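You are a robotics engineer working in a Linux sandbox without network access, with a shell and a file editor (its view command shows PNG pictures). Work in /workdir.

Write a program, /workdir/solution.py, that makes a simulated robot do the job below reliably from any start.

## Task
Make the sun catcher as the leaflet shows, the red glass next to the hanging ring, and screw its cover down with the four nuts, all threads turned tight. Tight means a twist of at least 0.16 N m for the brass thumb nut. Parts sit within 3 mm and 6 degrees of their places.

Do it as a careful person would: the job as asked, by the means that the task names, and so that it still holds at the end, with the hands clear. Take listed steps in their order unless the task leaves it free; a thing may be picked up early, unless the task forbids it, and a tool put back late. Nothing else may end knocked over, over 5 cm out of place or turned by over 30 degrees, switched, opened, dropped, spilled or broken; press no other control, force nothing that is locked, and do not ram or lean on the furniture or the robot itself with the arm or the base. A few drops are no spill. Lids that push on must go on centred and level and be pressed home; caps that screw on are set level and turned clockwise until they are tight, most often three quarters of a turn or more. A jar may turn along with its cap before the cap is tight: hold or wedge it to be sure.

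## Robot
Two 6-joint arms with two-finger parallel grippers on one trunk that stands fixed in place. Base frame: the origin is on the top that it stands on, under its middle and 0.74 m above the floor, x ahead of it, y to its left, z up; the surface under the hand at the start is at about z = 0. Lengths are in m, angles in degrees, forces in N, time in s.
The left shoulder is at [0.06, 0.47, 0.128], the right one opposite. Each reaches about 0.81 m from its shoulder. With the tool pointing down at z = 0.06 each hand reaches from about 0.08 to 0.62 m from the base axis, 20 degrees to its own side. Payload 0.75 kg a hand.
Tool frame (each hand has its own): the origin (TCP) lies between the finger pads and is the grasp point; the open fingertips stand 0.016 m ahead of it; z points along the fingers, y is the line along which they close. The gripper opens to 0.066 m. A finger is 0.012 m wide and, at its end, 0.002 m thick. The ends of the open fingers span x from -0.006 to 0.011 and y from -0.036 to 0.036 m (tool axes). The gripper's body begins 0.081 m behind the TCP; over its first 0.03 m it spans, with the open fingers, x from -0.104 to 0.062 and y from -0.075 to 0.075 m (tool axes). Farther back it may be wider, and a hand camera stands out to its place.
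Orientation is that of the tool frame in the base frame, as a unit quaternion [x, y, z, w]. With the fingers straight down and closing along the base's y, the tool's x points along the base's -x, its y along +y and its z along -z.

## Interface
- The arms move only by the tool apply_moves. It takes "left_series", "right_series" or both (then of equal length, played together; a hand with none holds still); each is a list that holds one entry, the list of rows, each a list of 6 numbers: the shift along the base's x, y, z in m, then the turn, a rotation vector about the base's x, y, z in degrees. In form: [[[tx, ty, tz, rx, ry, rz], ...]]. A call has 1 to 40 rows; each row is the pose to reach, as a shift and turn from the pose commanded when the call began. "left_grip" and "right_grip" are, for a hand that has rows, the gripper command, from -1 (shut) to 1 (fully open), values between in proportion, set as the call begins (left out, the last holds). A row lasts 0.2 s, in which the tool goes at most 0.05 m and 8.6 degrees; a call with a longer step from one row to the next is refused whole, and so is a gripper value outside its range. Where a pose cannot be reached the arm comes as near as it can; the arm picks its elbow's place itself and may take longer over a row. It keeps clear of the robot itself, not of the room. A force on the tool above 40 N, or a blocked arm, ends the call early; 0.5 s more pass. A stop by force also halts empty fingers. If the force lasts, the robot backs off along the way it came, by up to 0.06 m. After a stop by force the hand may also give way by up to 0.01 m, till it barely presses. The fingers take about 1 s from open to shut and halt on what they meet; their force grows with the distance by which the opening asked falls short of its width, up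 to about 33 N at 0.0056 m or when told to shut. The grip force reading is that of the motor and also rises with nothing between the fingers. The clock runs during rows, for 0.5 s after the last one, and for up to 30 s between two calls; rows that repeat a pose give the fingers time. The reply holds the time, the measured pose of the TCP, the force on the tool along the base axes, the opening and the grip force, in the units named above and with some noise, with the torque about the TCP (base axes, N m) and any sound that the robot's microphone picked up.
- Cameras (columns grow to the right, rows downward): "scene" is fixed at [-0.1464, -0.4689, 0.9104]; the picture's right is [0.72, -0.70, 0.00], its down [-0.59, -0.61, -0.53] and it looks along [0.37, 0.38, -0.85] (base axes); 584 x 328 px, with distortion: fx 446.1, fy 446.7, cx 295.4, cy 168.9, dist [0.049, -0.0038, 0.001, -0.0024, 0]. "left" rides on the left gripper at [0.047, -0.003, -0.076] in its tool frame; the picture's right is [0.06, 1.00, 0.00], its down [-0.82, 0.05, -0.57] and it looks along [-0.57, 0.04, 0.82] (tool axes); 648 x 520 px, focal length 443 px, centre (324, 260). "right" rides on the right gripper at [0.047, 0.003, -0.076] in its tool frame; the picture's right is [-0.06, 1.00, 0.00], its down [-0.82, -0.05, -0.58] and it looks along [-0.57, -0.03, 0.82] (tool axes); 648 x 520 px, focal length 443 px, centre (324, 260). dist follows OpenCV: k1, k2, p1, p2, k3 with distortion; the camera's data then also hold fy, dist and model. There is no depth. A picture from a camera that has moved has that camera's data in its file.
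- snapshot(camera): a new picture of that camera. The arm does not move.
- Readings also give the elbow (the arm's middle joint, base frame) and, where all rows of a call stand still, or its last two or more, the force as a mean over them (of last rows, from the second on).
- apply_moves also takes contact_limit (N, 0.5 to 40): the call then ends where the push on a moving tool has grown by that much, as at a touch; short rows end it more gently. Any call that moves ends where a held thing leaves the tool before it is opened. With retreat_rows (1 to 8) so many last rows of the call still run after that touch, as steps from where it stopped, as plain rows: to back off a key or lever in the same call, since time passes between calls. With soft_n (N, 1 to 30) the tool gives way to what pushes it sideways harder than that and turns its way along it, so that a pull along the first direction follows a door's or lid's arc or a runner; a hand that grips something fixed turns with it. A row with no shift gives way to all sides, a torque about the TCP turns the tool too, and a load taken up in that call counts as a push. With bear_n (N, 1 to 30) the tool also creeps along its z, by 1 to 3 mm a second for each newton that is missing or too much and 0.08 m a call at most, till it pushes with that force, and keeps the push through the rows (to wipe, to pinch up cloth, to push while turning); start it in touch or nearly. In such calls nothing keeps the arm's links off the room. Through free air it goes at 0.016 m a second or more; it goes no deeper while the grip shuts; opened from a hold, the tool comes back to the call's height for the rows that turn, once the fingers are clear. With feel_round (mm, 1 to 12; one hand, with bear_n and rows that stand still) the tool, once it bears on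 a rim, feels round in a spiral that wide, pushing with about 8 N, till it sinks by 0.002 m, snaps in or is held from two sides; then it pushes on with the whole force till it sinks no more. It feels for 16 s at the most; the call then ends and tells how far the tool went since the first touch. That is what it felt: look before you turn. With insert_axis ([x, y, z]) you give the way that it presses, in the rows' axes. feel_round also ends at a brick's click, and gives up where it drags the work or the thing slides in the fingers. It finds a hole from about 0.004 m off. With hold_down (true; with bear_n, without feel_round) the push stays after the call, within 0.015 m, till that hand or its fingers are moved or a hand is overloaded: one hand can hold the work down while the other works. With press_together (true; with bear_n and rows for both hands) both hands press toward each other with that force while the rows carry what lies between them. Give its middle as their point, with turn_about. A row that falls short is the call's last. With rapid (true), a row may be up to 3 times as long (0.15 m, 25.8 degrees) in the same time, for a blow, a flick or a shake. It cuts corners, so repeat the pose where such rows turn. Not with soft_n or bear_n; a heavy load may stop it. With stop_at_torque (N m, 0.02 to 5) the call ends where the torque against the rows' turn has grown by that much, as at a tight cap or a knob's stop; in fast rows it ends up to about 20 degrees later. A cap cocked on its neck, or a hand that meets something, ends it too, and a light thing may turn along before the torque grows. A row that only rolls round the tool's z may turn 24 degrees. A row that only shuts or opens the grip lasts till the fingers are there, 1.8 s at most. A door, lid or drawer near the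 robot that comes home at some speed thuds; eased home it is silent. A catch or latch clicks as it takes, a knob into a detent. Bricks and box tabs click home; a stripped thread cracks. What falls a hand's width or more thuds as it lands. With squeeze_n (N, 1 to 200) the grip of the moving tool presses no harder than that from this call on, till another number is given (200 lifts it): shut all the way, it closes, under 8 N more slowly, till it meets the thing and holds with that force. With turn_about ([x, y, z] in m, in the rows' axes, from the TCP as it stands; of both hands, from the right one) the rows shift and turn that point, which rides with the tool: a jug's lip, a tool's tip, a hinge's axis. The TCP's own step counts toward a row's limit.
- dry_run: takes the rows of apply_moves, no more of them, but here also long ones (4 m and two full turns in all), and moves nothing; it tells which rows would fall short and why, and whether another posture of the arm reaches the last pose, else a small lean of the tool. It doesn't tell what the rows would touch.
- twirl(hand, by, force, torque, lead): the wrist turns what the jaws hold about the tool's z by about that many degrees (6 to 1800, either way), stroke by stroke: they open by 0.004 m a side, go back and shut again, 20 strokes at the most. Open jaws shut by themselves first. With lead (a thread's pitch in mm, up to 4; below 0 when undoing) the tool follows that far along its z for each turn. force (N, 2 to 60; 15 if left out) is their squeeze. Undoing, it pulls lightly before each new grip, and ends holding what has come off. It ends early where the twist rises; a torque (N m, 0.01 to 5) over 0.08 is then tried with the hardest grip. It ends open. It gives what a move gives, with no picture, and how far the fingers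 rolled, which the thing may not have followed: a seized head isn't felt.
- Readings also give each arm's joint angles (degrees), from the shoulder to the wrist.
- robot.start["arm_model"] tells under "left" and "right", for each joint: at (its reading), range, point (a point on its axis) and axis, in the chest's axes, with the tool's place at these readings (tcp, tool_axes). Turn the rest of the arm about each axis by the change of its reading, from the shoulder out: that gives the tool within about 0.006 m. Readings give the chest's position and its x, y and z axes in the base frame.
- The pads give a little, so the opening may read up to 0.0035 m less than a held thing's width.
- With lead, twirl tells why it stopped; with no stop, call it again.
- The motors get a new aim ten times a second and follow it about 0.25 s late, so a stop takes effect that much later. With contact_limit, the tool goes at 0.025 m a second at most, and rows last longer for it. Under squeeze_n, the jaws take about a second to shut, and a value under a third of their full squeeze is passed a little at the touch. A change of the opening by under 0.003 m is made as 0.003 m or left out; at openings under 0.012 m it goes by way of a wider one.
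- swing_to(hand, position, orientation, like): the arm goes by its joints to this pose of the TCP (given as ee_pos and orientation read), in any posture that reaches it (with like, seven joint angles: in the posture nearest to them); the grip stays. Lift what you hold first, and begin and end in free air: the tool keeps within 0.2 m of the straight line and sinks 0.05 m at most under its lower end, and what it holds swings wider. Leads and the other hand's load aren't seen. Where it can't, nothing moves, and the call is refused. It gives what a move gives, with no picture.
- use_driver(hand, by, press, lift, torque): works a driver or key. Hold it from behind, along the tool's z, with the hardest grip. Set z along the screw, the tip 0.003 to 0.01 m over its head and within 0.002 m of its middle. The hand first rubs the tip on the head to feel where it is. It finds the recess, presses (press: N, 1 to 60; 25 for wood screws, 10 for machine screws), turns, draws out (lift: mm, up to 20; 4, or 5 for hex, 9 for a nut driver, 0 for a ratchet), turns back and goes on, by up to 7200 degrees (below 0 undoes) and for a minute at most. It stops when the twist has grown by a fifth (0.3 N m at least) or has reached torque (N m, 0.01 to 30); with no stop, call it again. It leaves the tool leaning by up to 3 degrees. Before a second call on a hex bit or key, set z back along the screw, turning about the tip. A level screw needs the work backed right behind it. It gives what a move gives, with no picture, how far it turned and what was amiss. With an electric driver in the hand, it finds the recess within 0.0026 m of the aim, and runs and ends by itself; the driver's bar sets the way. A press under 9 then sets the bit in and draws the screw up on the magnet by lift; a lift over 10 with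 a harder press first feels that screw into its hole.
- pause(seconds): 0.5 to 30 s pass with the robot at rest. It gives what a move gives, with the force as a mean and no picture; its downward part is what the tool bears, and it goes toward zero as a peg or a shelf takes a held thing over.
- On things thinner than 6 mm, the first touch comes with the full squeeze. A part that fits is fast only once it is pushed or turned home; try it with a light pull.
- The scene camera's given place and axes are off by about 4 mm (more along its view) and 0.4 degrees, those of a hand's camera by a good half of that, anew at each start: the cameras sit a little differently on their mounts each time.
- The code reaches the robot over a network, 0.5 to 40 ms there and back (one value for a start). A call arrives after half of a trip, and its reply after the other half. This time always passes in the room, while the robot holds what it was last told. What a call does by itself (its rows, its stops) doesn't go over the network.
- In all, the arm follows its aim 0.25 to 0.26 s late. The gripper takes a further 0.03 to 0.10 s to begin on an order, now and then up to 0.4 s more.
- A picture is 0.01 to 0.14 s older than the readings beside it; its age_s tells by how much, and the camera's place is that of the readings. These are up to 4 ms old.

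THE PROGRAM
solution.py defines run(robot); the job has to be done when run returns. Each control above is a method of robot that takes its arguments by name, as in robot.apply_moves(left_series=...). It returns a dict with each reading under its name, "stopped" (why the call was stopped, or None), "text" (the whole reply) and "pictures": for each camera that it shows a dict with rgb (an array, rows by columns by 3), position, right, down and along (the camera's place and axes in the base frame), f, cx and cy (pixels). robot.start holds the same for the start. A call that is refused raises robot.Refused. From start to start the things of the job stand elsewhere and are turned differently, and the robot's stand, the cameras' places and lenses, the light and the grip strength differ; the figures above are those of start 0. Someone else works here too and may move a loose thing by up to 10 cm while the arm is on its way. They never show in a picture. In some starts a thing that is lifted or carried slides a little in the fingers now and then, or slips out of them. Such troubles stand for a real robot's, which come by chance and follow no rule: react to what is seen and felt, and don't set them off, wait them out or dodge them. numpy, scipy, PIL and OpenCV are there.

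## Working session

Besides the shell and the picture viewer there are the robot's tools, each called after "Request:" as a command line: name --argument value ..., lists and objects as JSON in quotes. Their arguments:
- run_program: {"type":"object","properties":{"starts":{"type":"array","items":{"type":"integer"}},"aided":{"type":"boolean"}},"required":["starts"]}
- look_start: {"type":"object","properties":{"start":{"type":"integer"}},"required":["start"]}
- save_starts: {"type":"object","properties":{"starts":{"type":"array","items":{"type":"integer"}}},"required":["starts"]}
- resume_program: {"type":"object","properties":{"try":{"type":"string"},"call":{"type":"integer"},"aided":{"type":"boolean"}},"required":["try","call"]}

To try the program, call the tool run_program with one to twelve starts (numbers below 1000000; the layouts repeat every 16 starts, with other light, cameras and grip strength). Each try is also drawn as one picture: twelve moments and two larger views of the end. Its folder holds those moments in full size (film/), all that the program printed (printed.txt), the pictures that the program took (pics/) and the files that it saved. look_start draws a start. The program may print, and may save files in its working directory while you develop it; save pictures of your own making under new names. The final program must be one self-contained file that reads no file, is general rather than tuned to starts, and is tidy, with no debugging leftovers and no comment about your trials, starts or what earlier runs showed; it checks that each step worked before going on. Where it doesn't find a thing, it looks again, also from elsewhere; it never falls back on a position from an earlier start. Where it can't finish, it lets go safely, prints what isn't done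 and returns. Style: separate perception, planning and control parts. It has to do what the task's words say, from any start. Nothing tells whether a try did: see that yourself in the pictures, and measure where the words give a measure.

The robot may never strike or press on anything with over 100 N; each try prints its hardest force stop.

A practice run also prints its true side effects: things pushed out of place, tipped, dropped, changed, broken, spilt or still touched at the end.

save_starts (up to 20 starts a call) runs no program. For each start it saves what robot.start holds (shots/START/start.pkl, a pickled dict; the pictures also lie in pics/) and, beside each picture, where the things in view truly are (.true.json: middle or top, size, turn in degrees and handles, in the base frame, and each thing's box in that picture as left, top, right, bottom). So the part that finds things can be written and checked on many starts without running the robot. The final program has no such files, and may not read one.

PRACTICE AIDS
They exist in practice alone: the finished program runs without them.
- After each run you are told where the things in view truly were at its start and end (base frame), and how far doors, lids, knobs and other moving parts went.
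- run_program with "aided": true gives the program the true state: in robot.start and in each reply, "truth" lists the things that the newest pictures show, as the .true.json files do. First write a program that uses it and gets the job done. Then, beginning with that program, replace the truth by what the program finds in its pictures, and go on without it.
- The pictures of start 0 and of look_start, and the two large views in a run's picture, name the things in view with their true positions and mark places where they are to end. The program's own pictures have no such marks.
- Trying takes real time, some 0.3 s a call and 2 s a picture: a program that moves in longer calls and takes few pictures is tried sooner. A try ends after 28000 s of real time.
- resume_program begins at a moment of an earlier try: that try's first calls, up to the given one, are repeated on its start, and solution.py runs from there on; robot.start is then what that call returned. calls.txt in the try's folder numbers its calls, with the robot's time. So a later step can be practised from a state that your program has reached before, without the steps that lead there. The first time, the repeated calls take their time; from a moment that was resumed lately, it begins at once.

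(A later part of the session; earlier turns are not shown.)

Request:
run_program --starts '[200,201,202,203,204,205,206,207,208,209,210,211]'

```text
start 200: the program ran to its end; ended at 1584 s after 1118 calls; force stops 0; side effects: none; picture: runs/030_start200/film.png
truly, at the start (base frame, m): round pocket frame middle [0.348, 0.008, 0.02], turned -86.0 degrees; amber glass sun middle [0.319, -0.357, 0.017], turned -15.0 degrees; orange glass wedge middle [0.323, -0.178, 0.017], turned 46.0 degrees; red glass wedge middle [0.475, -0.352, 0.014], turned 179.0 degrees; orange glass wedge middle [0.425, -0.277, 0.017], turned -2.0 degrees; blue glass wedge middle [0.341, -0.277, 0.017], turned 168.0 degrees; blue glass wedge middle [0.162, -0.352, 0.009], turned -131.0 degrees; green glass wedge middle [0.41, -0.174, 0.017], turned -80.0 degrees; fretted cover middle [0.387, 0.251, 0.023], turned -88.0 degrees; brass thumb nut middle [0.175, 0.386, 0.007], turned -60.0 degrees; brass thumb nut middle [0.093, 0.309, 0.007], turned -12.0 degrees; brass thumb nut middle [0.177, 0.218, 0.007], turned -105.0 degrees; brass thumb nut middle [0.253, 0.167, 0.015], turned -88.0 degrees; sun catcher leaflet middle [0.626, 0.006, 0.133], turned -87.0 degrees; fretwork board middle [0.359, 0.251, 0.01], turned -88.0 degrees; slab glass board middle [0.341, -0.277, 0.004], turned -90.0 degrees
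truly, at the end (base frame, m): round pocket frame middle [0.34, 0.017, 0.02], turned -97.0 degrees; amber glass sun middle [0.33, 0.018, 0.012], turned -30.0 degrees; orange glass wedge middle [0.356, 0.064, 0.012], turned 60.0 degrees; red glass wedge middle [0.375, -0.007, 0.012], turned -30.0 degrees; red glass wedge middle [0.379, 0.032, 0.012], turned 16.0 degrees; orange glass wedge middle [0.343, -0.032, 0.012], turned -75.0 degrees; green glass wedge middle [0.316, 0.068, 0.012], turned 105.0 degrees; blue glass wedge middle [0.285, 0.044, 0.012], turned 150.0 degrees; blue glass wedge middle [0.28, 0.005, 0.012], turned -165.0 degrees; green glass wedge middle [0.304, -0.027, 0.012], turned -120.0 degrees; fretted cover middle [0.33, 0.019, 0.024], turned -97.0 degrees; brass thumb nut middle [0.381, -0.047, 0.033], turned 83.0 degrees; brass thumb nut middle [0.279, 0.084, 0.034], turned 45.0 degrees; brass thumb nut middle [0.264, -0.032, 0.033], turned 171.0 degrees; brass thumb nut middle [0.395, 0.069, 0.033], turned 117.0 degrees; slab glass board middle [0.341, -0.277, 0.004], turned -90.0 degrees
put the nut on stud 2: the part is no longer where it was
put the nut on stud 4: the left arm was stopped: stopped in row 6 (left hand): the held thing left the tool; the commanded pose is now the measured one
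The sun catcher is assembled and its nuts are tight.

start 201: the program ran to its end; ended at 1493 s after 1044 calls; force stops 0; side effects: none; picture: runs/030_start201/film.png
truly, at the start (base frame, m): round pocket frame middle [0.286, 0.023, 0.02], turned -86.0 degrees; amber glass sun middle [0.328, -0.363, 0.015], turned -82.0 degrees; orange glass wedge middle [0.337, -0.179, 0.017], turned -13.0 degrees; red glass wedge middle [0.452, -0.353, 0.017], turned 76.0 degrees; red glass wedge middle [0.163, -0.137, 0.009], turned 161.0 degrees; orange glass wedge middle [0.417, -0.253, 0.017], turned -5.0 degrees; green glass wedge middle [0.248, -0.236, 0.017], turned -104.0 degrees; blue glass wedge middle [0.333, -0.249, 0.017], turned 165.0 degrees; blue glass wedge middle [0.203, -0.351, 0.017], turned -133.0 degrees; green glass wedge middle [0.475, -0.241, 0.013], turned 154.0 degrees; fretted cover middle [0.377, 0.253, 0.023], turned -92.0 degrees; brass thumb nut middle [0.227, 0.351, 0.015], turned 98.0 degrees; brass thumb nut middle [0.103, 0.269, 0.007], turned -59.0 degrees; brass thumb nut middle [0.122, 0.188, 0.007], turned 15.0 degrees; slab glass board middle [0.333, -0.249, 0.004], turned -93.0 degrees; fretwork board middle [0.349, 0.254, 0.01], turned -92.0 degrees
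truly, at the end (base frame, m): round pocket frame middle [0.288, 0.038, 0.02], turned -96.0 degrees; amber glass sun middle [0.277, 0.039, 0.012], turned -73.0 degrees; orange glass wedge middle [0.302, 0.085, 0.012], turned 62.0 degrees; red glass wedge middle [0.324, 0.015, 0.012], turned -29.0 degrees; red glass wedge middle [0.327, 0.054, 0.012], turned 17.0 degrees; orange glass wedge middle [0.292, -0.011, 0.012], turned -74.0 degrees; green glass wedge middle [0.263, 0.088, 0.012], turned 106.0 degrees; blue glass wedge middle [0.232, 0.064, 0.012], turned 151.0 degrees; blue glass wedge middle [0.228, 0.024, 0.012], turned -163.0 degrees; green glass wedge middle [0.253, -0.006, 0.012], turned -119.0 degrees; fretted cover middle [0.278, 0.04, 0.024], turned -96.0 degrees; brass thumb nut middle [0.33, -0.025, 0.033], turned 46.0 degrees; brass thumb nut middle [0.226, 0.104, 0.034], turned -105.0 degrees; brass thumb nut middle [0.213, -0.013, 0.033], turned 52.0 degrees; brass thumb nut middle [0.343, 0.092, 0.033], turned 118.0 degrees; slab glass board middle [0.333, -0.249, 0.004], turned -93.0 degrees
put the sun: the part is no longer where it was
put the red glass in pocket 1: the right arm was stopped: stopped in row 6 (right hand): the held thing left the tool; the commanded pose is now the measured one
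The sun catcher is assembled and its nuts are tight.

start 202: the program ran to its end; ended at 1652 s after 1141 calls; force stops 0; side effects: none; picture: runs/030_start202/film.png
truly, at the start (base frame, m): round pocket frame middle [0.342, 0.002, 0.02], turned 167.0 degrees; amber glass sun middle [0.321, -0.356, 0.017], turned 56.0 degrees; orange glass wedge middle [0.337, -0.213, 0.017], turned 94.0 degrees; red glass wedge middle [0.403, -0.325, 0.017], turned -14.0 degrees; red glass wedge middle [0.163, -0.129, 0.009], turned 151.0 degrees; orange glass wedge middle [0.473, -0.284, 0.017], turned -139.0 degrees; green glass wedge middle [0.229, -0.264, 0.017], turned 20.0 degrees; blue glass wedge middle [0.352, -0.275, 0.017], turned 162.0 degrees; blue glass wedge middle [0.193, -0.34, 0.009], turned -91.0 degrees; green glass wedge middle [0.425, -0.202, 0.017], turned -141.0 degrees; fretted cover middle [0.376, 0.254, 0.023], turned -88.0 degrees; brass thumb nut middle [0.233, 0.362, 0.009], turned 142.0 degrees; brass thumb nut middle [0.173, 0.263, 0.007], turned -81.0 degrees; brass thumb nut middle [0.241, 0.222, 0.015], turned -88.0 degrees; brass thumb nut middle [0.173, 0.154, 0.007], turned -121.0 degrees; slab glass board middle [0.352, -0.275, 0.004], turned -96.0 degrees
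truly, at the end (base frame, m): round pocket frame middle [0.334, 0.016, 0.02], turned 152.0 degrees; amber glass sun middle [0.34, 0.025, 0.012], turned -6.0 degrees; orange glass wedge middle [0.372, -0.015, 0.012], turned -51.0 degrees; red glass wedge middle [0.3, -0.007, 0.012], turned -141.0 degrees; red glass wedge middle [0.335, -0.026, 0.012], turned -96.0 degrees; orange glass wedge middle [0.288, 0.03, 0.012], turned 174.0 degrees; green glass wedge middle [0.307, 0.065, 0.012], turned 129.0 degrees; blue glass wedge middle [0.38, 0.058, 0.012], turned 39.0 degrees; blue glass wedge middle [0.344, 0.076, 0.012], turned 84.0 degrees; green glass wedge middle [0.391, 0.02, 0.012], turned -6.0 degrees; fretted cover middle [0.339, 0.026, 0.024], turned -118.0 degrees; brass thumb nut middle [0.26, 0.002, 0.033], turned 38.0 degrees; brass thumb nut middle [0.419, 0.049, 0.033], turned 157.0 degrees; brass thumb nut middle [0.315, 0.105, 0.034], turned -124.0 degrees; brass thumb nut middle [0.363, -0.054, 0.033], turned 40.0 degrees; slab glass board middle [0.352, -0.275, 0.004], turned -96.0 degrees
put the nut on stud 4: the fingers did not close on the part's faces
put the nut on stud 4: the fingers did not close on the part's faces
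The sun catcher is assembled and its nuts are tight.

start 203: the program ran to its end; ended at 1587 s after 1062 calls; force stops 0; side effects: none; picture: runs/030_start203/film.png
truly, at the start (base frame, m): round pocket frame middle [0.302, 0.007, 0.02], turned -91.0 degrees; amber glass sun middle [0.324, -0.327, 0.017], turned 168.0 degrees; orange glass wedge middle [0.359, -0.18, 0.017], turned -99.0 degrees; red glass wedge middle [0.442, -0.35, 0.017], turned 47.0 degrees; red glass wedge middle [0.194, -0.173, 0.013], turned 180.0 degrees; orange glass wedge middle [0.483, -0.272, 0.012], turned 151.0 degrees; green glass wedge middle [0.112, -0.202, 0.009], turned -76.0 degrees; blue glass wedge middle [0.396, -0.276, 0.017], turned -64.0 degrees; blue glass wedge middle [0.265, -0.309, 0.017], turned -1.0 degrees; green glass wedge middle [0.421, -0.134, 0.014], turned 86.0 degrees; fretted cover middle [0.36, 0.227, 0.023], turned -90.0 degrees; brass thumb nut middle [0.145, 0.375, 0.007], turned -155.0 degrees; brass thumb nut middle [0.134, 0.257, 0.007], turned 10.0 degrees; brass thumb nut middle [0.216, 0.16, 0.015], turned -150.0 degrees; brass thumb nut middle [0.165, 0.14, 0.007], turned -36.0 degrees; fretwork board middle [0.332, 0.227, 0.01], turned -90.0 degrees
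truly, at the end (base frame, m): round pocket frame middle [0.297, 0.023, 0.02], turned -100.0 degrees; amber glass sun middle [0.287, 0.026, 0.012], turned 147.0 degrees; orange glass wedge middle [0.314, 0.068, 0.012], turned 57.0 degrees; red glass wedge middle [0.33, -0.003, 0.012], turned -32.0 degrees; red glass wedge middle [0.337, 0.036, 0.012], turned 12.0 degrees; orange glass wedge middle [0.297, -0.026, 0.012], turned -78.0 degrees; green glass wedge middle [0.258, -0.018, 0.012], turned -123.0 degrees; blue glass wedge middle [0.243, 0.053, 0.012], turned 147.0 degrees; blue glass wedge middle [0.236, 0.014, 0.012], turned -168.0 degrees; green glass wedge middle [0.276, 0.075, 0.012], turned 102.0 degrees; fretted cover middle [0.287, 0.026, 0.024], turned -100.0 degrees; brass thumb nut middle [0.334, -0.043, 0.033], turned 27.0 degrees; brass thumb nut middle [0.24, 0.094, 0.034], turned -57.0 degrees; brass thumb nut middle [0.218, -0.022, 0.033], turned 132.0 degrees; brass thumb nut middle [0.355, 0.072, 0.033], turned -35.0 degrees; slab glass board middle [0.335, -0.25, 0.004], turned -90.0 degrees
put the nut on stud 4: the left hand finds no way there
The sun catcher is assembled and its nuts are tight.

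start 204: the program ran to its end; ended at 1472 s after 1021 calls; force stops 0; side effects: none; picture: runs/030_start204/film.png
truly, at the start (base frame, m): round pocket frame middle [0.324, 0.028, 0.02], turned -98.0 degrees; amber glass sun middle [0.335, -0.349, 0.017], turned -11.0 degrees; orange glass wedge middle [0.342, -0.173, 0.017], turned 28.0 degrees; red glass wedge middle [0.453, -0.243, 0.017], turned -89.0 degrees; red glass wedge middle [0.104, -0.167, 0.009], turned 129.0 degrees; orange glass wedge middle [0.48, -0.316, 0.009], turned 175.0 degrees; green glass wedge middle [0.241, -0.131, 0.014], turned 113.0 degrees; blue glass wedge middle [0.335, -0.25, 0.017], turned 168.0 degrees; blue glass wedge middle [0.079, -0.342, 0.009], turned 107.0 degrees; green glass wedge middle [0.45, -0.161, 0.017], turned -19.0 degrees; fretted cover middle [0.38, 0.265, 0.023], turned -94.0 degrees; brass thumb nut middle [0.243, 0.367, 0.015], turned 156.0 degrees; brass thumb nut middle [0.076, 0.283, 0.007], turned 142.0 degrees; brass thumb nut middle [0.113, 0.166, 0.007], turned 66.0 degrees; brass thumb nut middle [0.239, 0.193, 0.015], turned -94.0 degrees; slab glass board middle [0.335, -0.25, 0.004], turned -90.0 degrees
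truly, at the end (base frame, m): round pocket frame middle [0.325, 0.053, 0.02], turned -111.0 degrees; amber glass sun middle [0.315, 0.056, 0.012], turned -43.0 degrees; orange glass wedge middle [0.35, 0.094, 0.012], turned 47.0 degrees; red glass wedge middle [0.366, 0.058, 0.012], turned 2.0 degrees; red glass wedge middle [0.352, 0.02, 0.012], turned -43.0 degrees; orange glass wedge middle [0.316, 0.004, 0.012], turned -88.0 degrees; green glass wedge middle [0.28, 0.019, 0.012], turned -133.0 degrees; blue glass wedge middle [0.277, 0.092, 0.012], turned 137.0 degrees; blue glass wedge middle [0.264, 0.055, 0.012], turned -178.0 degrees; green glass wedge middle [0.314, 0.107, 0.012], turned 92.0 degrees; fretted cover middle [0.315, 0.057, 0.024], turned -111.0 degrees; brass thumb nut middle [0.349, -0.019, 0.033], turned 161.0 degrees; brass thumb nut middle [0.281, 0.132, 0.034], turned 122.0 degrees; brass thumb nut middle [0.239, 0.022, 0.033], turned -9.0 degrees; brass thumb nut middle [0.391, 0.09, 0.033], turned 105.0 degrees; slab glass board middle [0.334, -0.25, 0.004], turned -90.0 degrees
The sun catcher is assembled and its nuts are tight.

start 205: the program ran to its end; ended at 1801 s after 1257 calls; force stops 0; side effects: none; picture: runs/030_start205/film.png
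truly, at the start (base frame, m): round pocket frame middle [0.29, 0.006, 0.02], turned 178.0 degrees; amber glass sun middle [0.322, -0.364, 0.015], turned -45.0 degrees; orange glass wedge middle [0.311, -0.152, 0.017], turned -131.0 degrees; red glass wedge middle [0.412, -0.369, 0.014], turned -123.0 degrees; red glass wedge middle [0.187, -0.274, 0.012], turned 31.0 degrees; orange glass wedge middle [0.445, -0.242, 0.017], turned -71.0 degrees; green glass wedge middle [0.109, -0.175, 0.009], turned 124.0 degrees; blue glass wedge middle [0.329, -0.222, 0.017], turned -44.0 degrees; blue glass wedge middle [0.08, -0.323, 0.009], turned 123.0 degrees; green glass wedge middle [0.434, -0.187, 0.017], turned -87.0 degrees; fretted cover middle [0.368, 0.252, 0.023], turned -88.0 degrees; brass thumb nut middle [0.221, 0.344, 0.015], turned 32.0 degrees; brass thumb nut middle [0.214, 0.262, 0.015], turned -38.0 degrees; brass thumb nut middle [0.233, 0.22, 0.015], turned -88.0 degrees; brass thumb nut middle [0.105, 0.159, 0.007], turned -89.0 degrees; sun catcher leaflet middle [0.603, -0.005, 0.133], turned -91.0 degrees
truly, at the end (base frame, m): round pocket frame middle [0.303, 0.019, 0.02], turned 154.0 degrees; amber glass sun middle [0.308, 0.028, 0.012], turned -94.0 degrees; orange glass wedge middle [0.342, -0.011, 0.012], turned -49.0 degrees; red glass wedge middle [0.269, -0.007, 0.012], turned -139.0 degrees; red glass wedge middle [0.305, -0.024, 0.012], turned -94.0 degrees; orange glass wedge middle [0.256, 0.031, 0.012], turned 177.0 degrees; green glass wedge middle [0.273, 0.066, 0.012], turned 131.0 degrees; blue glass wedge middle [0.346, 0.062, 0.012], turned 42.0 degrees; blue glass wedge middle [0.311, 0.079, 0.012], turned 86.0 degrees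; green glass wedge middle [0.359, 0.024, 0.012], turned -4.0 degrees; fretted cover middle [0.308, 0.029, 0.024], turned -116.0 degrees; brass thumb nut middle [0.229, 0.001, 0.033], turned -59.0 degrees; brass thumb nut middle [0.386, 0.055, 0.033], turned 164.0 degrees; brass thumb nut middle [0.334, -0.05, 0.033], turned 129.0 degrees; brass thumb nut middle [0.28, 0.107, 0.034], turned -19.0 degrees; fretwork board middle [0.339, 0.252, 0.01], turned -88.0 degrees
The sun catcher is assembled and its nuts are tight.

start 206: the program ran to its end; ended at 1463 s after 1011 calls; force stops 0; side effects: none; picture: runs/030_start206/film.png
truly, at the start (base frame, m): round pocket frame middle [0.262, 0.01, 0.02], turned -94.0 degrees; amber glass sun middle [0.292, -0.347, 0.017], turned -87.0 degrees; red glass wedge middle [0.419, -0.325, 0.015], turned 59.0 degrees; red glass wedge middle [0.114, -0.167, 0.009], turned 143.0 degrees; orange glass wedge middle [0.369, -0.25, 0.017], turned -2.0 degrees; blue glass wedge middle [0.298, -0.286, 0.017], turned -54.0 degrees; blue glass wedge middle [0.201, -0.32, 0.017], turned 5.0 degrees; green glass wedge middle [0.392, -0.141, 0.016], turned 33.0 degrees; fretted cover middle [0.33, 0.248, 0.023], turned -85.0 degrees; brass thumb nut middle [0.067, 0.333, 0.007], turned 47.0 degrees; brass thumb nut middle [0.193, 0.263, 0.015], turned -85.0 degrees; brass thumb nut middle [0.071, 0.195, 0.007], turned 48.0 degrees; brass thumb nut middle [0.202, 0.155, 0.015], turned -85.0 degrees; slab glass board middle [0.285, -0.25, 0.004], turned -90.0 degrees; sun catcher leaflet middle [0.564, -0.011, 0.133], turned -90.0 degrees; fretwork board middle [0.302, 0.246, 0.01], turned -85.0 degrees
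truly, at the end (base frame, m): round pocket frame middle [0.266, 0.027, 0.02], turned -105.0 degrees; amber glass sun middle [0.255, 0.029, 0.012], turned 8.0 degrees; orange glass wedge middle [0.287, 0.07, 0.012], turned 52.0 degrees; red glass wedge middle [0.297, -0.002, 0.012], turned -38.0 degrees; red glass wedge middle [0.306, 0.035, 0.012], turned 7.0 degrees; orange glass wedge middle [0.261, -0.022, 0.012], turned -83.0 degrees; green glass wedge middle [0.224, -0.012, 0.012], turned -128.0 degrees; blue glass wedge middle [0.204, 0.023, 0.012], turned -172.0 degrees; blue glass wedge middle [0.215, 0.061, 0.012], turned 142.0 degrees; green glass wedge middle [0.249, 0.08, 0.012], turned 97.0 degrees; fretted cover middle [0.256, 0.03, 0.024], turned -105.0 degrees; brass thumb nut middle [0.296, -0.043, 0.033], turned 79.0 degrees; brass thumb nut middle [0.215, 0.102, 0.034], turned -171.0 degrees; brass thumb nut middle [0.183, -0.011, 0.033], turned -6.0 degrees; brass thumb nut middle [0.328, 0.07, 0.033], turned -113.0 degrees; fretwork board middle [0.301, 0.247, 0.01], turned -86.0 degrees
The sun catcher is assembled and its nuts are tight.

start 207: the program ran to its end; ended at 1702 s after 1206 calls; force stops 0; side effects: none; picture: runs/030_start207/film.png
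truly, at the start (base frame, m): round pocket frame middle [0.314, 0.005, 0.02], turned -90.0 degrees; amber glass sun middle [0.381, -0.32, 0.017], turned 90.0 degrees; orange glass wedge middle [0.475, -0.297, 0.012], turned 102.0 degrees; red glass wedge middle [0.288, -0.136, 0.017], turned 109.0 degrees; red glass wedge middle [0.238, -0.212, 0.017], turned -14.0 degrees; orange glass wedge middle [0.413, -0.242, 0.017], turned 1.0 degrees; green glass wedge middle [0.135, -0.112, 0.009], turned 59.0 degrees; blue glass wedge middle [0.329, -0.246, 0.017], turned 171.0 degrees; blue glass wedge middle [0.145, -0.313, 0.009], turned 44.0 degrees; green glass wedge middle [0.448, -0.169, 0.017], turned -80.0 degrees; fretted cover middle [0.382, 0.235, 0.023], turned -98.0 degrees; brass thumb nut middle [0.158, 0.298, 0.007], turned 4.0 degrees; brass thumb nut middle [0.163, 0.215, 0.007], turned -42.0 degrees; brass thumb nut middle [0.127, 0.154, 0.007], turned -120.0 degrees; slab glass board middle [0.329, -0.246, 0.004], turned -87.0 degrees; fretwork board middle [0.354, 0.239, 0.01], turned -98.0 degrees
truly, at the end (base frame, m): round pocket frame middle [0.331, 0.008, 0.02], turned -112.0 degrees; amber glass sun middle [0.321, 0.013, 0.012], turned 45.0 degrees; orange glass wedge middle [0.32, -0.039, 0.012], turned -90.0 degrees; red glass wedge middle [0.373, 0.013, 0.012], turned 0.0 degrees; red glass wedge middle [0.357, -0.024, 0.012], turned -45.0 degrees; orange glass wedge middle [0.357, 0.049, 0.012], turned 45.0 degrees; green glass wedge middle [0.32, 0.064, 0.012], turned 90.0 degrees; blue glass wedge middle [0.284, 0.049, 0.012], turned 135.0 degrees; blue glass wedge middle [0.269, 0.013, 0.012], turned -180.0 degrees; green glass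 wedge middle [0.284, -0.024, 0.012], turned -135.0 degrees; fretted cover middle [0.32, 0.012, 0.024], turned -112.0 degrees; brass thumb nut middle [0.353, -0.064, 0.033], turned 157.0 degrees; brass thumb nut middle [0.289, 0.089, 0.034], turned -85.0 degrees; brass thumb nut middle [0.244, -0.019, 0.033], turned -125.0 degrees; brass thumb nut middle [0.398, 0.044, 0.033], turned 117.0 degrees; slab glass board middle [0.329, -0.246, 0.004], turned -87.0 degrees
The sun catcher is assembled and its nuts are tight.

start 208: the program ran to its end; ended at 1722 s after 1232 calls; force stops 0; side effects: none; picture: runs/030_start208/film.png
truly, at the start (base frame, m): round pocket frame middle [0.208, 0.014, 0.02], turned 0.0 degrees; amber glass sun middle [0.285, -0.32, 0.017], turned -80.0 degrees; orange glass wedge middle [0.294, -0.152, 0.017], turned -37.0 degrees; red glass wedge middle [0.348, -0.32, 0.017], turned -79.0 degrees; red glass wedge middle [0.099, -0.236, 0.009], turned -82.0 degrees; orange glass wedge middle [0.416, -0.26, 0.016], turned -84.0 degrees; green glass wedge middle [0.106, -0.162, 0.009], turned 64.0 degrees; blue glass wedge middle [0.305, -0.243, 0.017], turned -180.0 degrees; blue glass wedge middle [0.152, -0.369, 0.012], turned 136.0 degrees; green glass wedge middle [0.42, -0.32, 0.015], turned -68.0 degrees; fretted cover middle [0.313, 0.26, 0.023], turned -90.0 degrees; brass thumb nut middle [0.079, 0.28, 0.007], turned 77.0 degrees; brass thumb nut middle [0.029, 0.188, 0.007], turned -143.0 degrees; brass thumb nut middle [0.177, 0.179, 0.015], turned -90.0 degrees; sun catcher leaflet middle [0.567, 0.021, 0.133], turned -89.0 degrees; slab glass board middle [0.285, -0.25, 0.004], turned -90.0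 degrees
truly, at the end (base frame, m): round pocket frame middle [0.202, 0.03, 0.02], turned -5.0 degrees; amber glass sun middle [0.201, 0.019, 0.012], turned 107.0 degrees; orange glass wedge middle [0.156, 0.044, 0.012], turned 152.0 degrees; red glass wedge middle [0.225, 0.065, 0.012], turned 63.0 degrees; red glass wedge middle [0.186, 0.069, 0.012], turned 107.0 degrees; orange glass wedge middle [0.25, 0.035, 0.012], turned 17.0 degrees; green glass wedge middle [0.153, 0.004, 0.012], turned -162.0 degrees; blue glass wedge middle [0.178, -0.026, 0.012], turned -118.0 degrees; blue glass wedge middle [0.217, -0.03, 0.012], turned -73.0 degrees; green glass wedge middle [0.247, -0.004, 0.012], turned -27.0 degrees; fretted cover middle [0.201, 0.02, 0.024], turned -95.0 degrees; brass thumb nut middle [0.137, -0.033, 0.034], turned 141.0 degrees; brass thumb nut middle [0.254, -0.044, 0.034], turned 53.0 degrees; brass thumb nut middle [0.148, 0.083, 0.034], turned -12.0 degrees; fretwork board middle [0.285, 0.261, 0.01], turned -90.0 degrees; slab glass board middle [0.285, -0.25, 0.004], turned -90.0 degrees
put the sun: the right arm was stopped: stopped in row 17 (right hand): the held thing left the tool; the commanded pose is now the measured one
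put the orange glass in pocket 7: the right arm was stopped: stopped in row 6 (right hand): the held thing left the tool; the commanded pose is now the measured one
put the nut on stud 4: the left arm was stopped: stopped in row 8 (left hand): the held thing left the tool; the commanded pose is now the measured one
put the nut on stud 4: no such part is to be seen
put the nut on stud 4: no such part is to be seen
put the nut on stud 4: no such part is to be seen
put the nut on stud 4: no such part is to be seen
put the nut on stud 4: no such part is to be seen
put the nut on stud 4: no such part is to be seen
Giving up at this step: put the nut on stud 4
Not done: the nut on stud 4 is not in place; the nut on stud 1 is not tight; the nut on stud 3 is not tight; the nut on stud 2 is not tight

start 209: the program ran to its end; ended at 1545 s after 1089 calls; force stops 0; side effects: none; picture: runs/030_start209/film.png
truly, at the start (base frame, m): round pocket frame middle [0.355, 0.02, 0.02], turned 95.0 degrees; amber glass sun middle [0.337, -0.334, 0.017], turned -83.0 degrees; orange glass wedge middle [0.346, -0.163, 0.017], turned -34.0 degrees; red glass wedge middle [0.416, -0.359, 0.017], turned 152.0 degrees; red glass wedge middle [0.233, -0.233, 0.017], turned -114.0 degrees; orange glass wedge middle [0.45, -0.279, 0.017], turned 40.0 degrees; green glass wedge middle [0.148, -0.138, 0.009], turned 110.0 degrees; blue glass wedge middle [0.303, -0.255, 0.017], turned 75.0 degrees; green glass wedge middle [0.428, -0.199, 0.017], turned -17.0 degrees; fretted cover middle [0.375, 0.262, 0.023], turned -86.0 degrees; brass thumb nut middle [0.08, 0.295, 0.007], turned 163.0 degrees; brass thumb nut middle [0.182, 0.273, 0.007], turned -105.0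 degrees; brass thumb nut middle [0.241, 0.226, 0.015], turned -86.0 degrees; brass thumb nut middle [0.245, 0.172, 0.015], turned -86.0 degrees; fretwork board middle [0.347, 0.26, 0.01], turned -86.0 degrees; slab glass board middle [0.341, -0.264, 0.004], turned -93.0 degrees
truly, at the end (base frame, m): round pocket frame middle [0.339, 0.042, 0.02], turned 83.0 degrees; amber glass sun middle [0.349, 0.04, 0.012], turned -120.0 degrees; orange glass wedge middle [0.324, -0.004, 0.012], turned -119.0 degrees; red glass wedge middle [0.305, 0.065, 0.012], turned 151.0 degrees; red glass wedge middle [0.3, 0.026, 0.012], turned -165.0 degrees; orange glass wedge middle [0.335, 0.09, 0.012], turned 105.0 degrees; green glass wedge middle [0.374, 0.086, 0.012], turned 60.0 degrees; blue glass wedge middle [0.394, 0.014, 0.012], turned -30.0 degrees; blue glass wedge middle [0.398, 0.054, 0.012], turned 15.0 degrees; green glass wedge middle [0.363, -0.009, 0.012], turned -75.0 degrees; fretted cover middle [0.349, 0.04, 0.024], turned -97.0 degrees; brass thumb nut middle [0.298, 0.106, 0.034], turned -47.0 degrees; brass thumb nut middle [0.4, -0.025, 0.033], turned -23.0 degrees; brass thumb nut middle [0.415, 0.091, 0.033], turned -137.0 degrees; brass thumb nut middle [0.284, -0.011, 0.033], turned 115.0 degrees; fretwork board middle [0.346, 0.262, 0.01], turned -87.0 degrees
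The sun catcher is assembled and its nuts are tight.

start 210: the program ran to its end; ended at 1560 s after 1068 calls; force stops 0; side effects: none; picture: runs/030_start210/film.png
truly, at the start (base frame, m): round pocket frame middle [0.299, 0.024, 0.02], turned -101.0 degrees; amber glass sun middle [0.302, -0.354, 0.016], turned 31.0 degrees; orange glass wedge middle [0.332, -0.164, 0.017], turned 169.0 degrees; red glass wedge middle [0.423, -0.295, 0.017], turned -152.0 degrees; red glass wedge middle [0.018, -0.186, 0.009], turned 116.0 degrees; orange glass wedge middle [0.39, -0.211, 0.017], turned -155.0 degrees; green glass wedge middle [0.201, -0.135, 0.014], turned 3.0 degrees; blue glass wedge middle [0.345, -0.271, 0.017], turned 89.0 degrees; blue glass wedge middle [0.101, -0.339, 0.009], turned -61.0 degrees; green glass wedge middle [0.428, -0.137, 0.014], turned 57.0 degrees; fretted cover middle [0.366, 0.268, 0.023], turned -91.0 degrees; brass thumb nut middle [0.191, 0.332, 0.007], turned -149.0 degrees; brass thumb nut middle [0.131, 0.309, 0.007], turned -18.0 degrees; brass thumb nut middle [0.23, 0.244, 0.015], turned -91.0 degrees; brass thumb nut middle [0.088, 0.225, 0.007], turned 130.0 degrees; slab glass board middle [0.325, -0.247, 0.004], turned -95.0 degrees
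truly, at the end (base frame, m): round pocket frame middle [0.299, 0.035, 0.02], turned -111.0 degrees; amber glass sun middle [0.289, 0.038, 0.012], turned 1.0 degrees; orange glass wedge middle [0.29, -0.013, 0.012], turned -89.0 degrees; red glass wedge middle [0.326, 0.004, 0.012], turned -44.0 degrees; red glass wedge middle [0.34, 0.04, 0.012], turned 1.0 degrees; orange glass wedge middle [0.325, 0.076, 0.012], turned 46.0 degrees; green glass wedge middle [0.253, 0.001, 0.012], turned -134.0 degrees; blue glass wedge middle [0.237, 0.037, 0.012], turned -179.0 degrees; blue glass wedge middle [0.252, 0.074, 0.012], turned 136.0 degrees; green glass wedge middle [0.288, 0.089, 0.012], turned 91.0 degrees; fretted cover middle [0.289, 0.039, 0.024], turned -111.0 degrees; brass thumb nut middle [0.256, 0.114, 0.034], turned 171.0 degrees; brass thumb nut middle [0.323, -0.037, 0.033], turned 179.0 degrees; brass thumb nut middle [0.365, 0.072, 0.033], turned 142.0 degrees; brass thumb nut middle [0.213, 0.005, 0.033], turned -171.0 degrees; fretwork board middle [0.338, 0.269, 0.01], turned -91.0 degrees
The sun catcher is assembled and its nuts are tight.

start 211: the program ran to its end; ended at 1686 s after 1151 calls; force stops 0; side effects: none; picture: runs/030_start211/film.png
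truly, at the start (base frame, m): round pocket frame middle [0.296, 0.014, 0.02], turned 75.0 degrees; amber glass sun middle [0.287, -0.37, 0.014], turned -134.0 degrees; orange glass wedge middle [0.426, -0.274, 0.013], turned 9.0 degrees; red glass wedge middle [0.395, -0.369, 0.013], turned 158.0 degrees; red glass wedge middle [-0.001, -0.159, 0.009], turned 107.0 degrees; orange glass wedge middle [0.369, -0.25, 0.017], turned -2.0 degrees; blue glass wedge middle [0.307, -0.237, 0.017], turned 13.0 degrees; green glass wedge middle [0.424, -0.171, 0.013], turned -104.0 degrees; fretted cover middle [0.313, 0.26, 0.023], turned -90.0 degrees; brass thumb nut middle [0.031, 0.214, 0.007], turned -60.0 degrees; brass thumb nut middle [0.026, 0.167, 0.007], turned 148.0 degrees; sun catcher leaflet middle [0.565, -0.025, 0.133], turned -88.0 degrees; slab glass board middle [0.285, -0.25, 0.004], turned -90.0 degrees; fretwork board middle [0.285, 0.26, 0.01], turned -90.0 degrees
truly, at the end (base frame, m): round pocket frame middle [0.295, 0.035, 0.02], turned 69.0 degrees; amber glass sun middle [0.305, 0.031, 0.012], turned -179.0 degrees; orange glass wedge middle [0.304, 0.082, 0.012], turned 91.0 degrees; red glass wedge middle [0.268, 0.066, 0.012], turned 136.0 degrees; green glass wedge middle [0.34, 0.069, 0.012], turned 46.0 degrees; blue glass wedge middle [0.342, -0.004, 0.012], turned -44.0 degrees; blue glass wedge middle [0.357, 0.033, 0.012], turned 1.0 degrees; green glass wedge middle [0.307, -0.021, 0.012], turned -89.0 degrees; fretted cover middle [0.305, 0.031, 0.024], turned -111.0 degrees; brass thumb nut middle [0.272, 0.107, 0.034], turned 50.0 degrees; brass thumb nut middle [0.381, 0.065, 0.033], turned -179.0 degrees; brass thumb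 nut middle [0.338, -0.045, 0.033], turned -91.0 degrees; brass thumb nut middle [0.229, -0.002, 0.033], turned 40.0 degrees; fretwork board middle [0.285, 0.26, 0.01], turned -90.0 degrees; slab glass board middle [0.285, -0.25, 0.004], turned -90.0 degrees; orange t-shirt middle [0.395, 0.494, 0.006], its own corners (two of the hem, then the upper outer ends) [[0.623, 0.416, 0.002], [0.621, 0.421, 0.016], [0.294, 0.498, 0.009], [0.283, 0.516, 0.008]], the middle of its top edge [0.191, 0.578, 0.009], 47% lying open
put the orange glass in pocket 2: the right arm was stopped: stopped in row 8 (right hand): the held thing left the tool; the commanded pose is now the measured one
put the blue glass in pocket 4: the right arm was stopped: stopped in row 5 (right hand): the held thing left the tool; the commanded pose is now the measured one
The sun catcher is assembled and its nuts are tight.
```

```bash
cd /workdir; cp -r src dev/src_030; ls runs/030_start208 runs/030_start208/film; ls runs/030_start208/pics | wc -l; ls runs/030_start208/pics | sort -n | tail -3; grep -vnE "^[0-9]+ [0-9.]+ s (apply_moves|snapshot|dry_run|swing_to)$" runs/030_start208/calls.txt | head
```

```text
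runs/030_start208:
calls.txt
film
film.png
pics
printed.txt
solution.py

runs/030_start208/film:
00_0s.png
01_53s.png
02_94s.png
03_155s.png
04_259s.png
05_406s.png
06_565s.png
07_808s.png
08_1006s.png
09_1243s.png
10_1456s.png
11_1722s.png
646
1291_right.png
1294_right.json
1294_right.png
```

View /workdir/runs/030_start208/film.png

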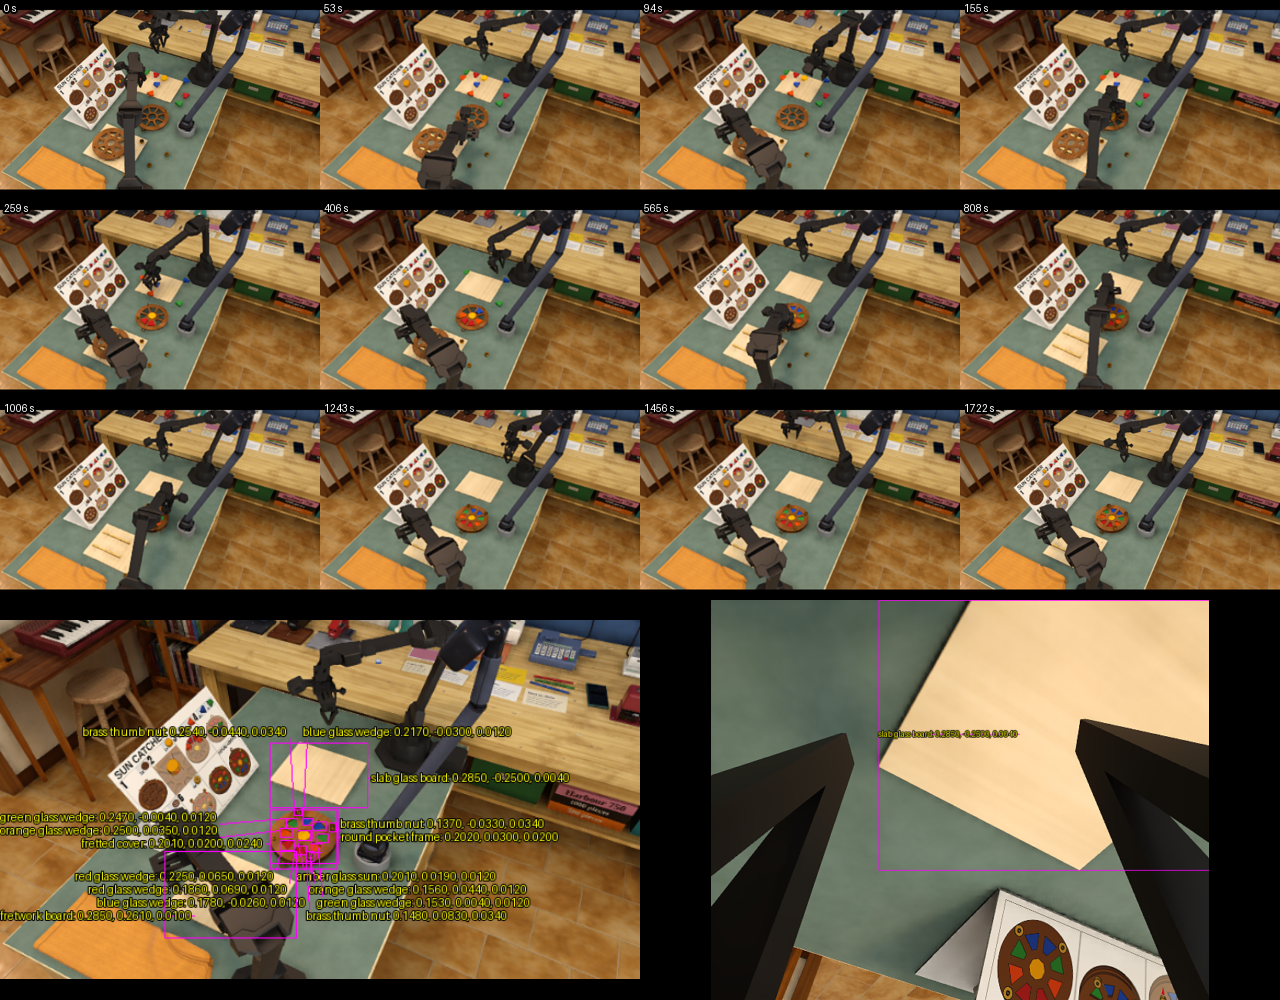

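```bash
cd /workdir && md5sum solution.py dev/sol_030.py && wc -l solution.py src/*.py && ls runs/030_start208 && cat runs/030_start208/printed.txt && tail -5 runs/030_start208/calls.txt
```

```text
7a4933ad19540e931c86e38b10122d6f  solution.py
7a4933ad19540e931c86e38b10122d6f  dev/sol_030.py
  2328 solution.py
    31 src/00_head.py
   170 src/10_geometry.py
   220 src/20_shapes.py
   489 src/30_perception.py
   159 src/35_bench.py
   343 src/40_planning.py
   282 src/50_control.py
   622 src/60_job.py
  4644 total
calls.txt
film
film.png
pics
printed.txt
solution.py
put the sun: the right arm was stopped: stopped in row 17 (right hand): the held thing left the tool; the commanded pose is now the measured one
put the orange glass in pocket 7: the right arm was stopped: stopped in row 6 (right hand): the held thing left the tool; the commanded pose is now the measured one
put the nut on stud 4: the left arm was stopped: stopped in row 8 (left hand): the held thing left the tool; the commanded pose is now the measured one
put the nut on stud 4: no such part is to be seen
put the nut on stud 4: no such part is to be seen
put the nut on stud 4: no such part is to be seen
put the nut on stud 4: no such part is to be seen
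put the nut on stud 4: no such part is to be seen
put the nut on stud 4: no such part is to be seen
Giving up at this step: put the nut on stud 4
Not done: the nut on stud 4 is not in place; the nut on stud 1 is not tight; the nut on stud 3 is not tight; the nut on stud 2 is not tight
1228 1716.0 s dry_run
1229 1719.4 s apply_moves
1230 1719.4 s snapshot
1231 1719.5 s dry_run
1232 1722.0 s apply_moves
```

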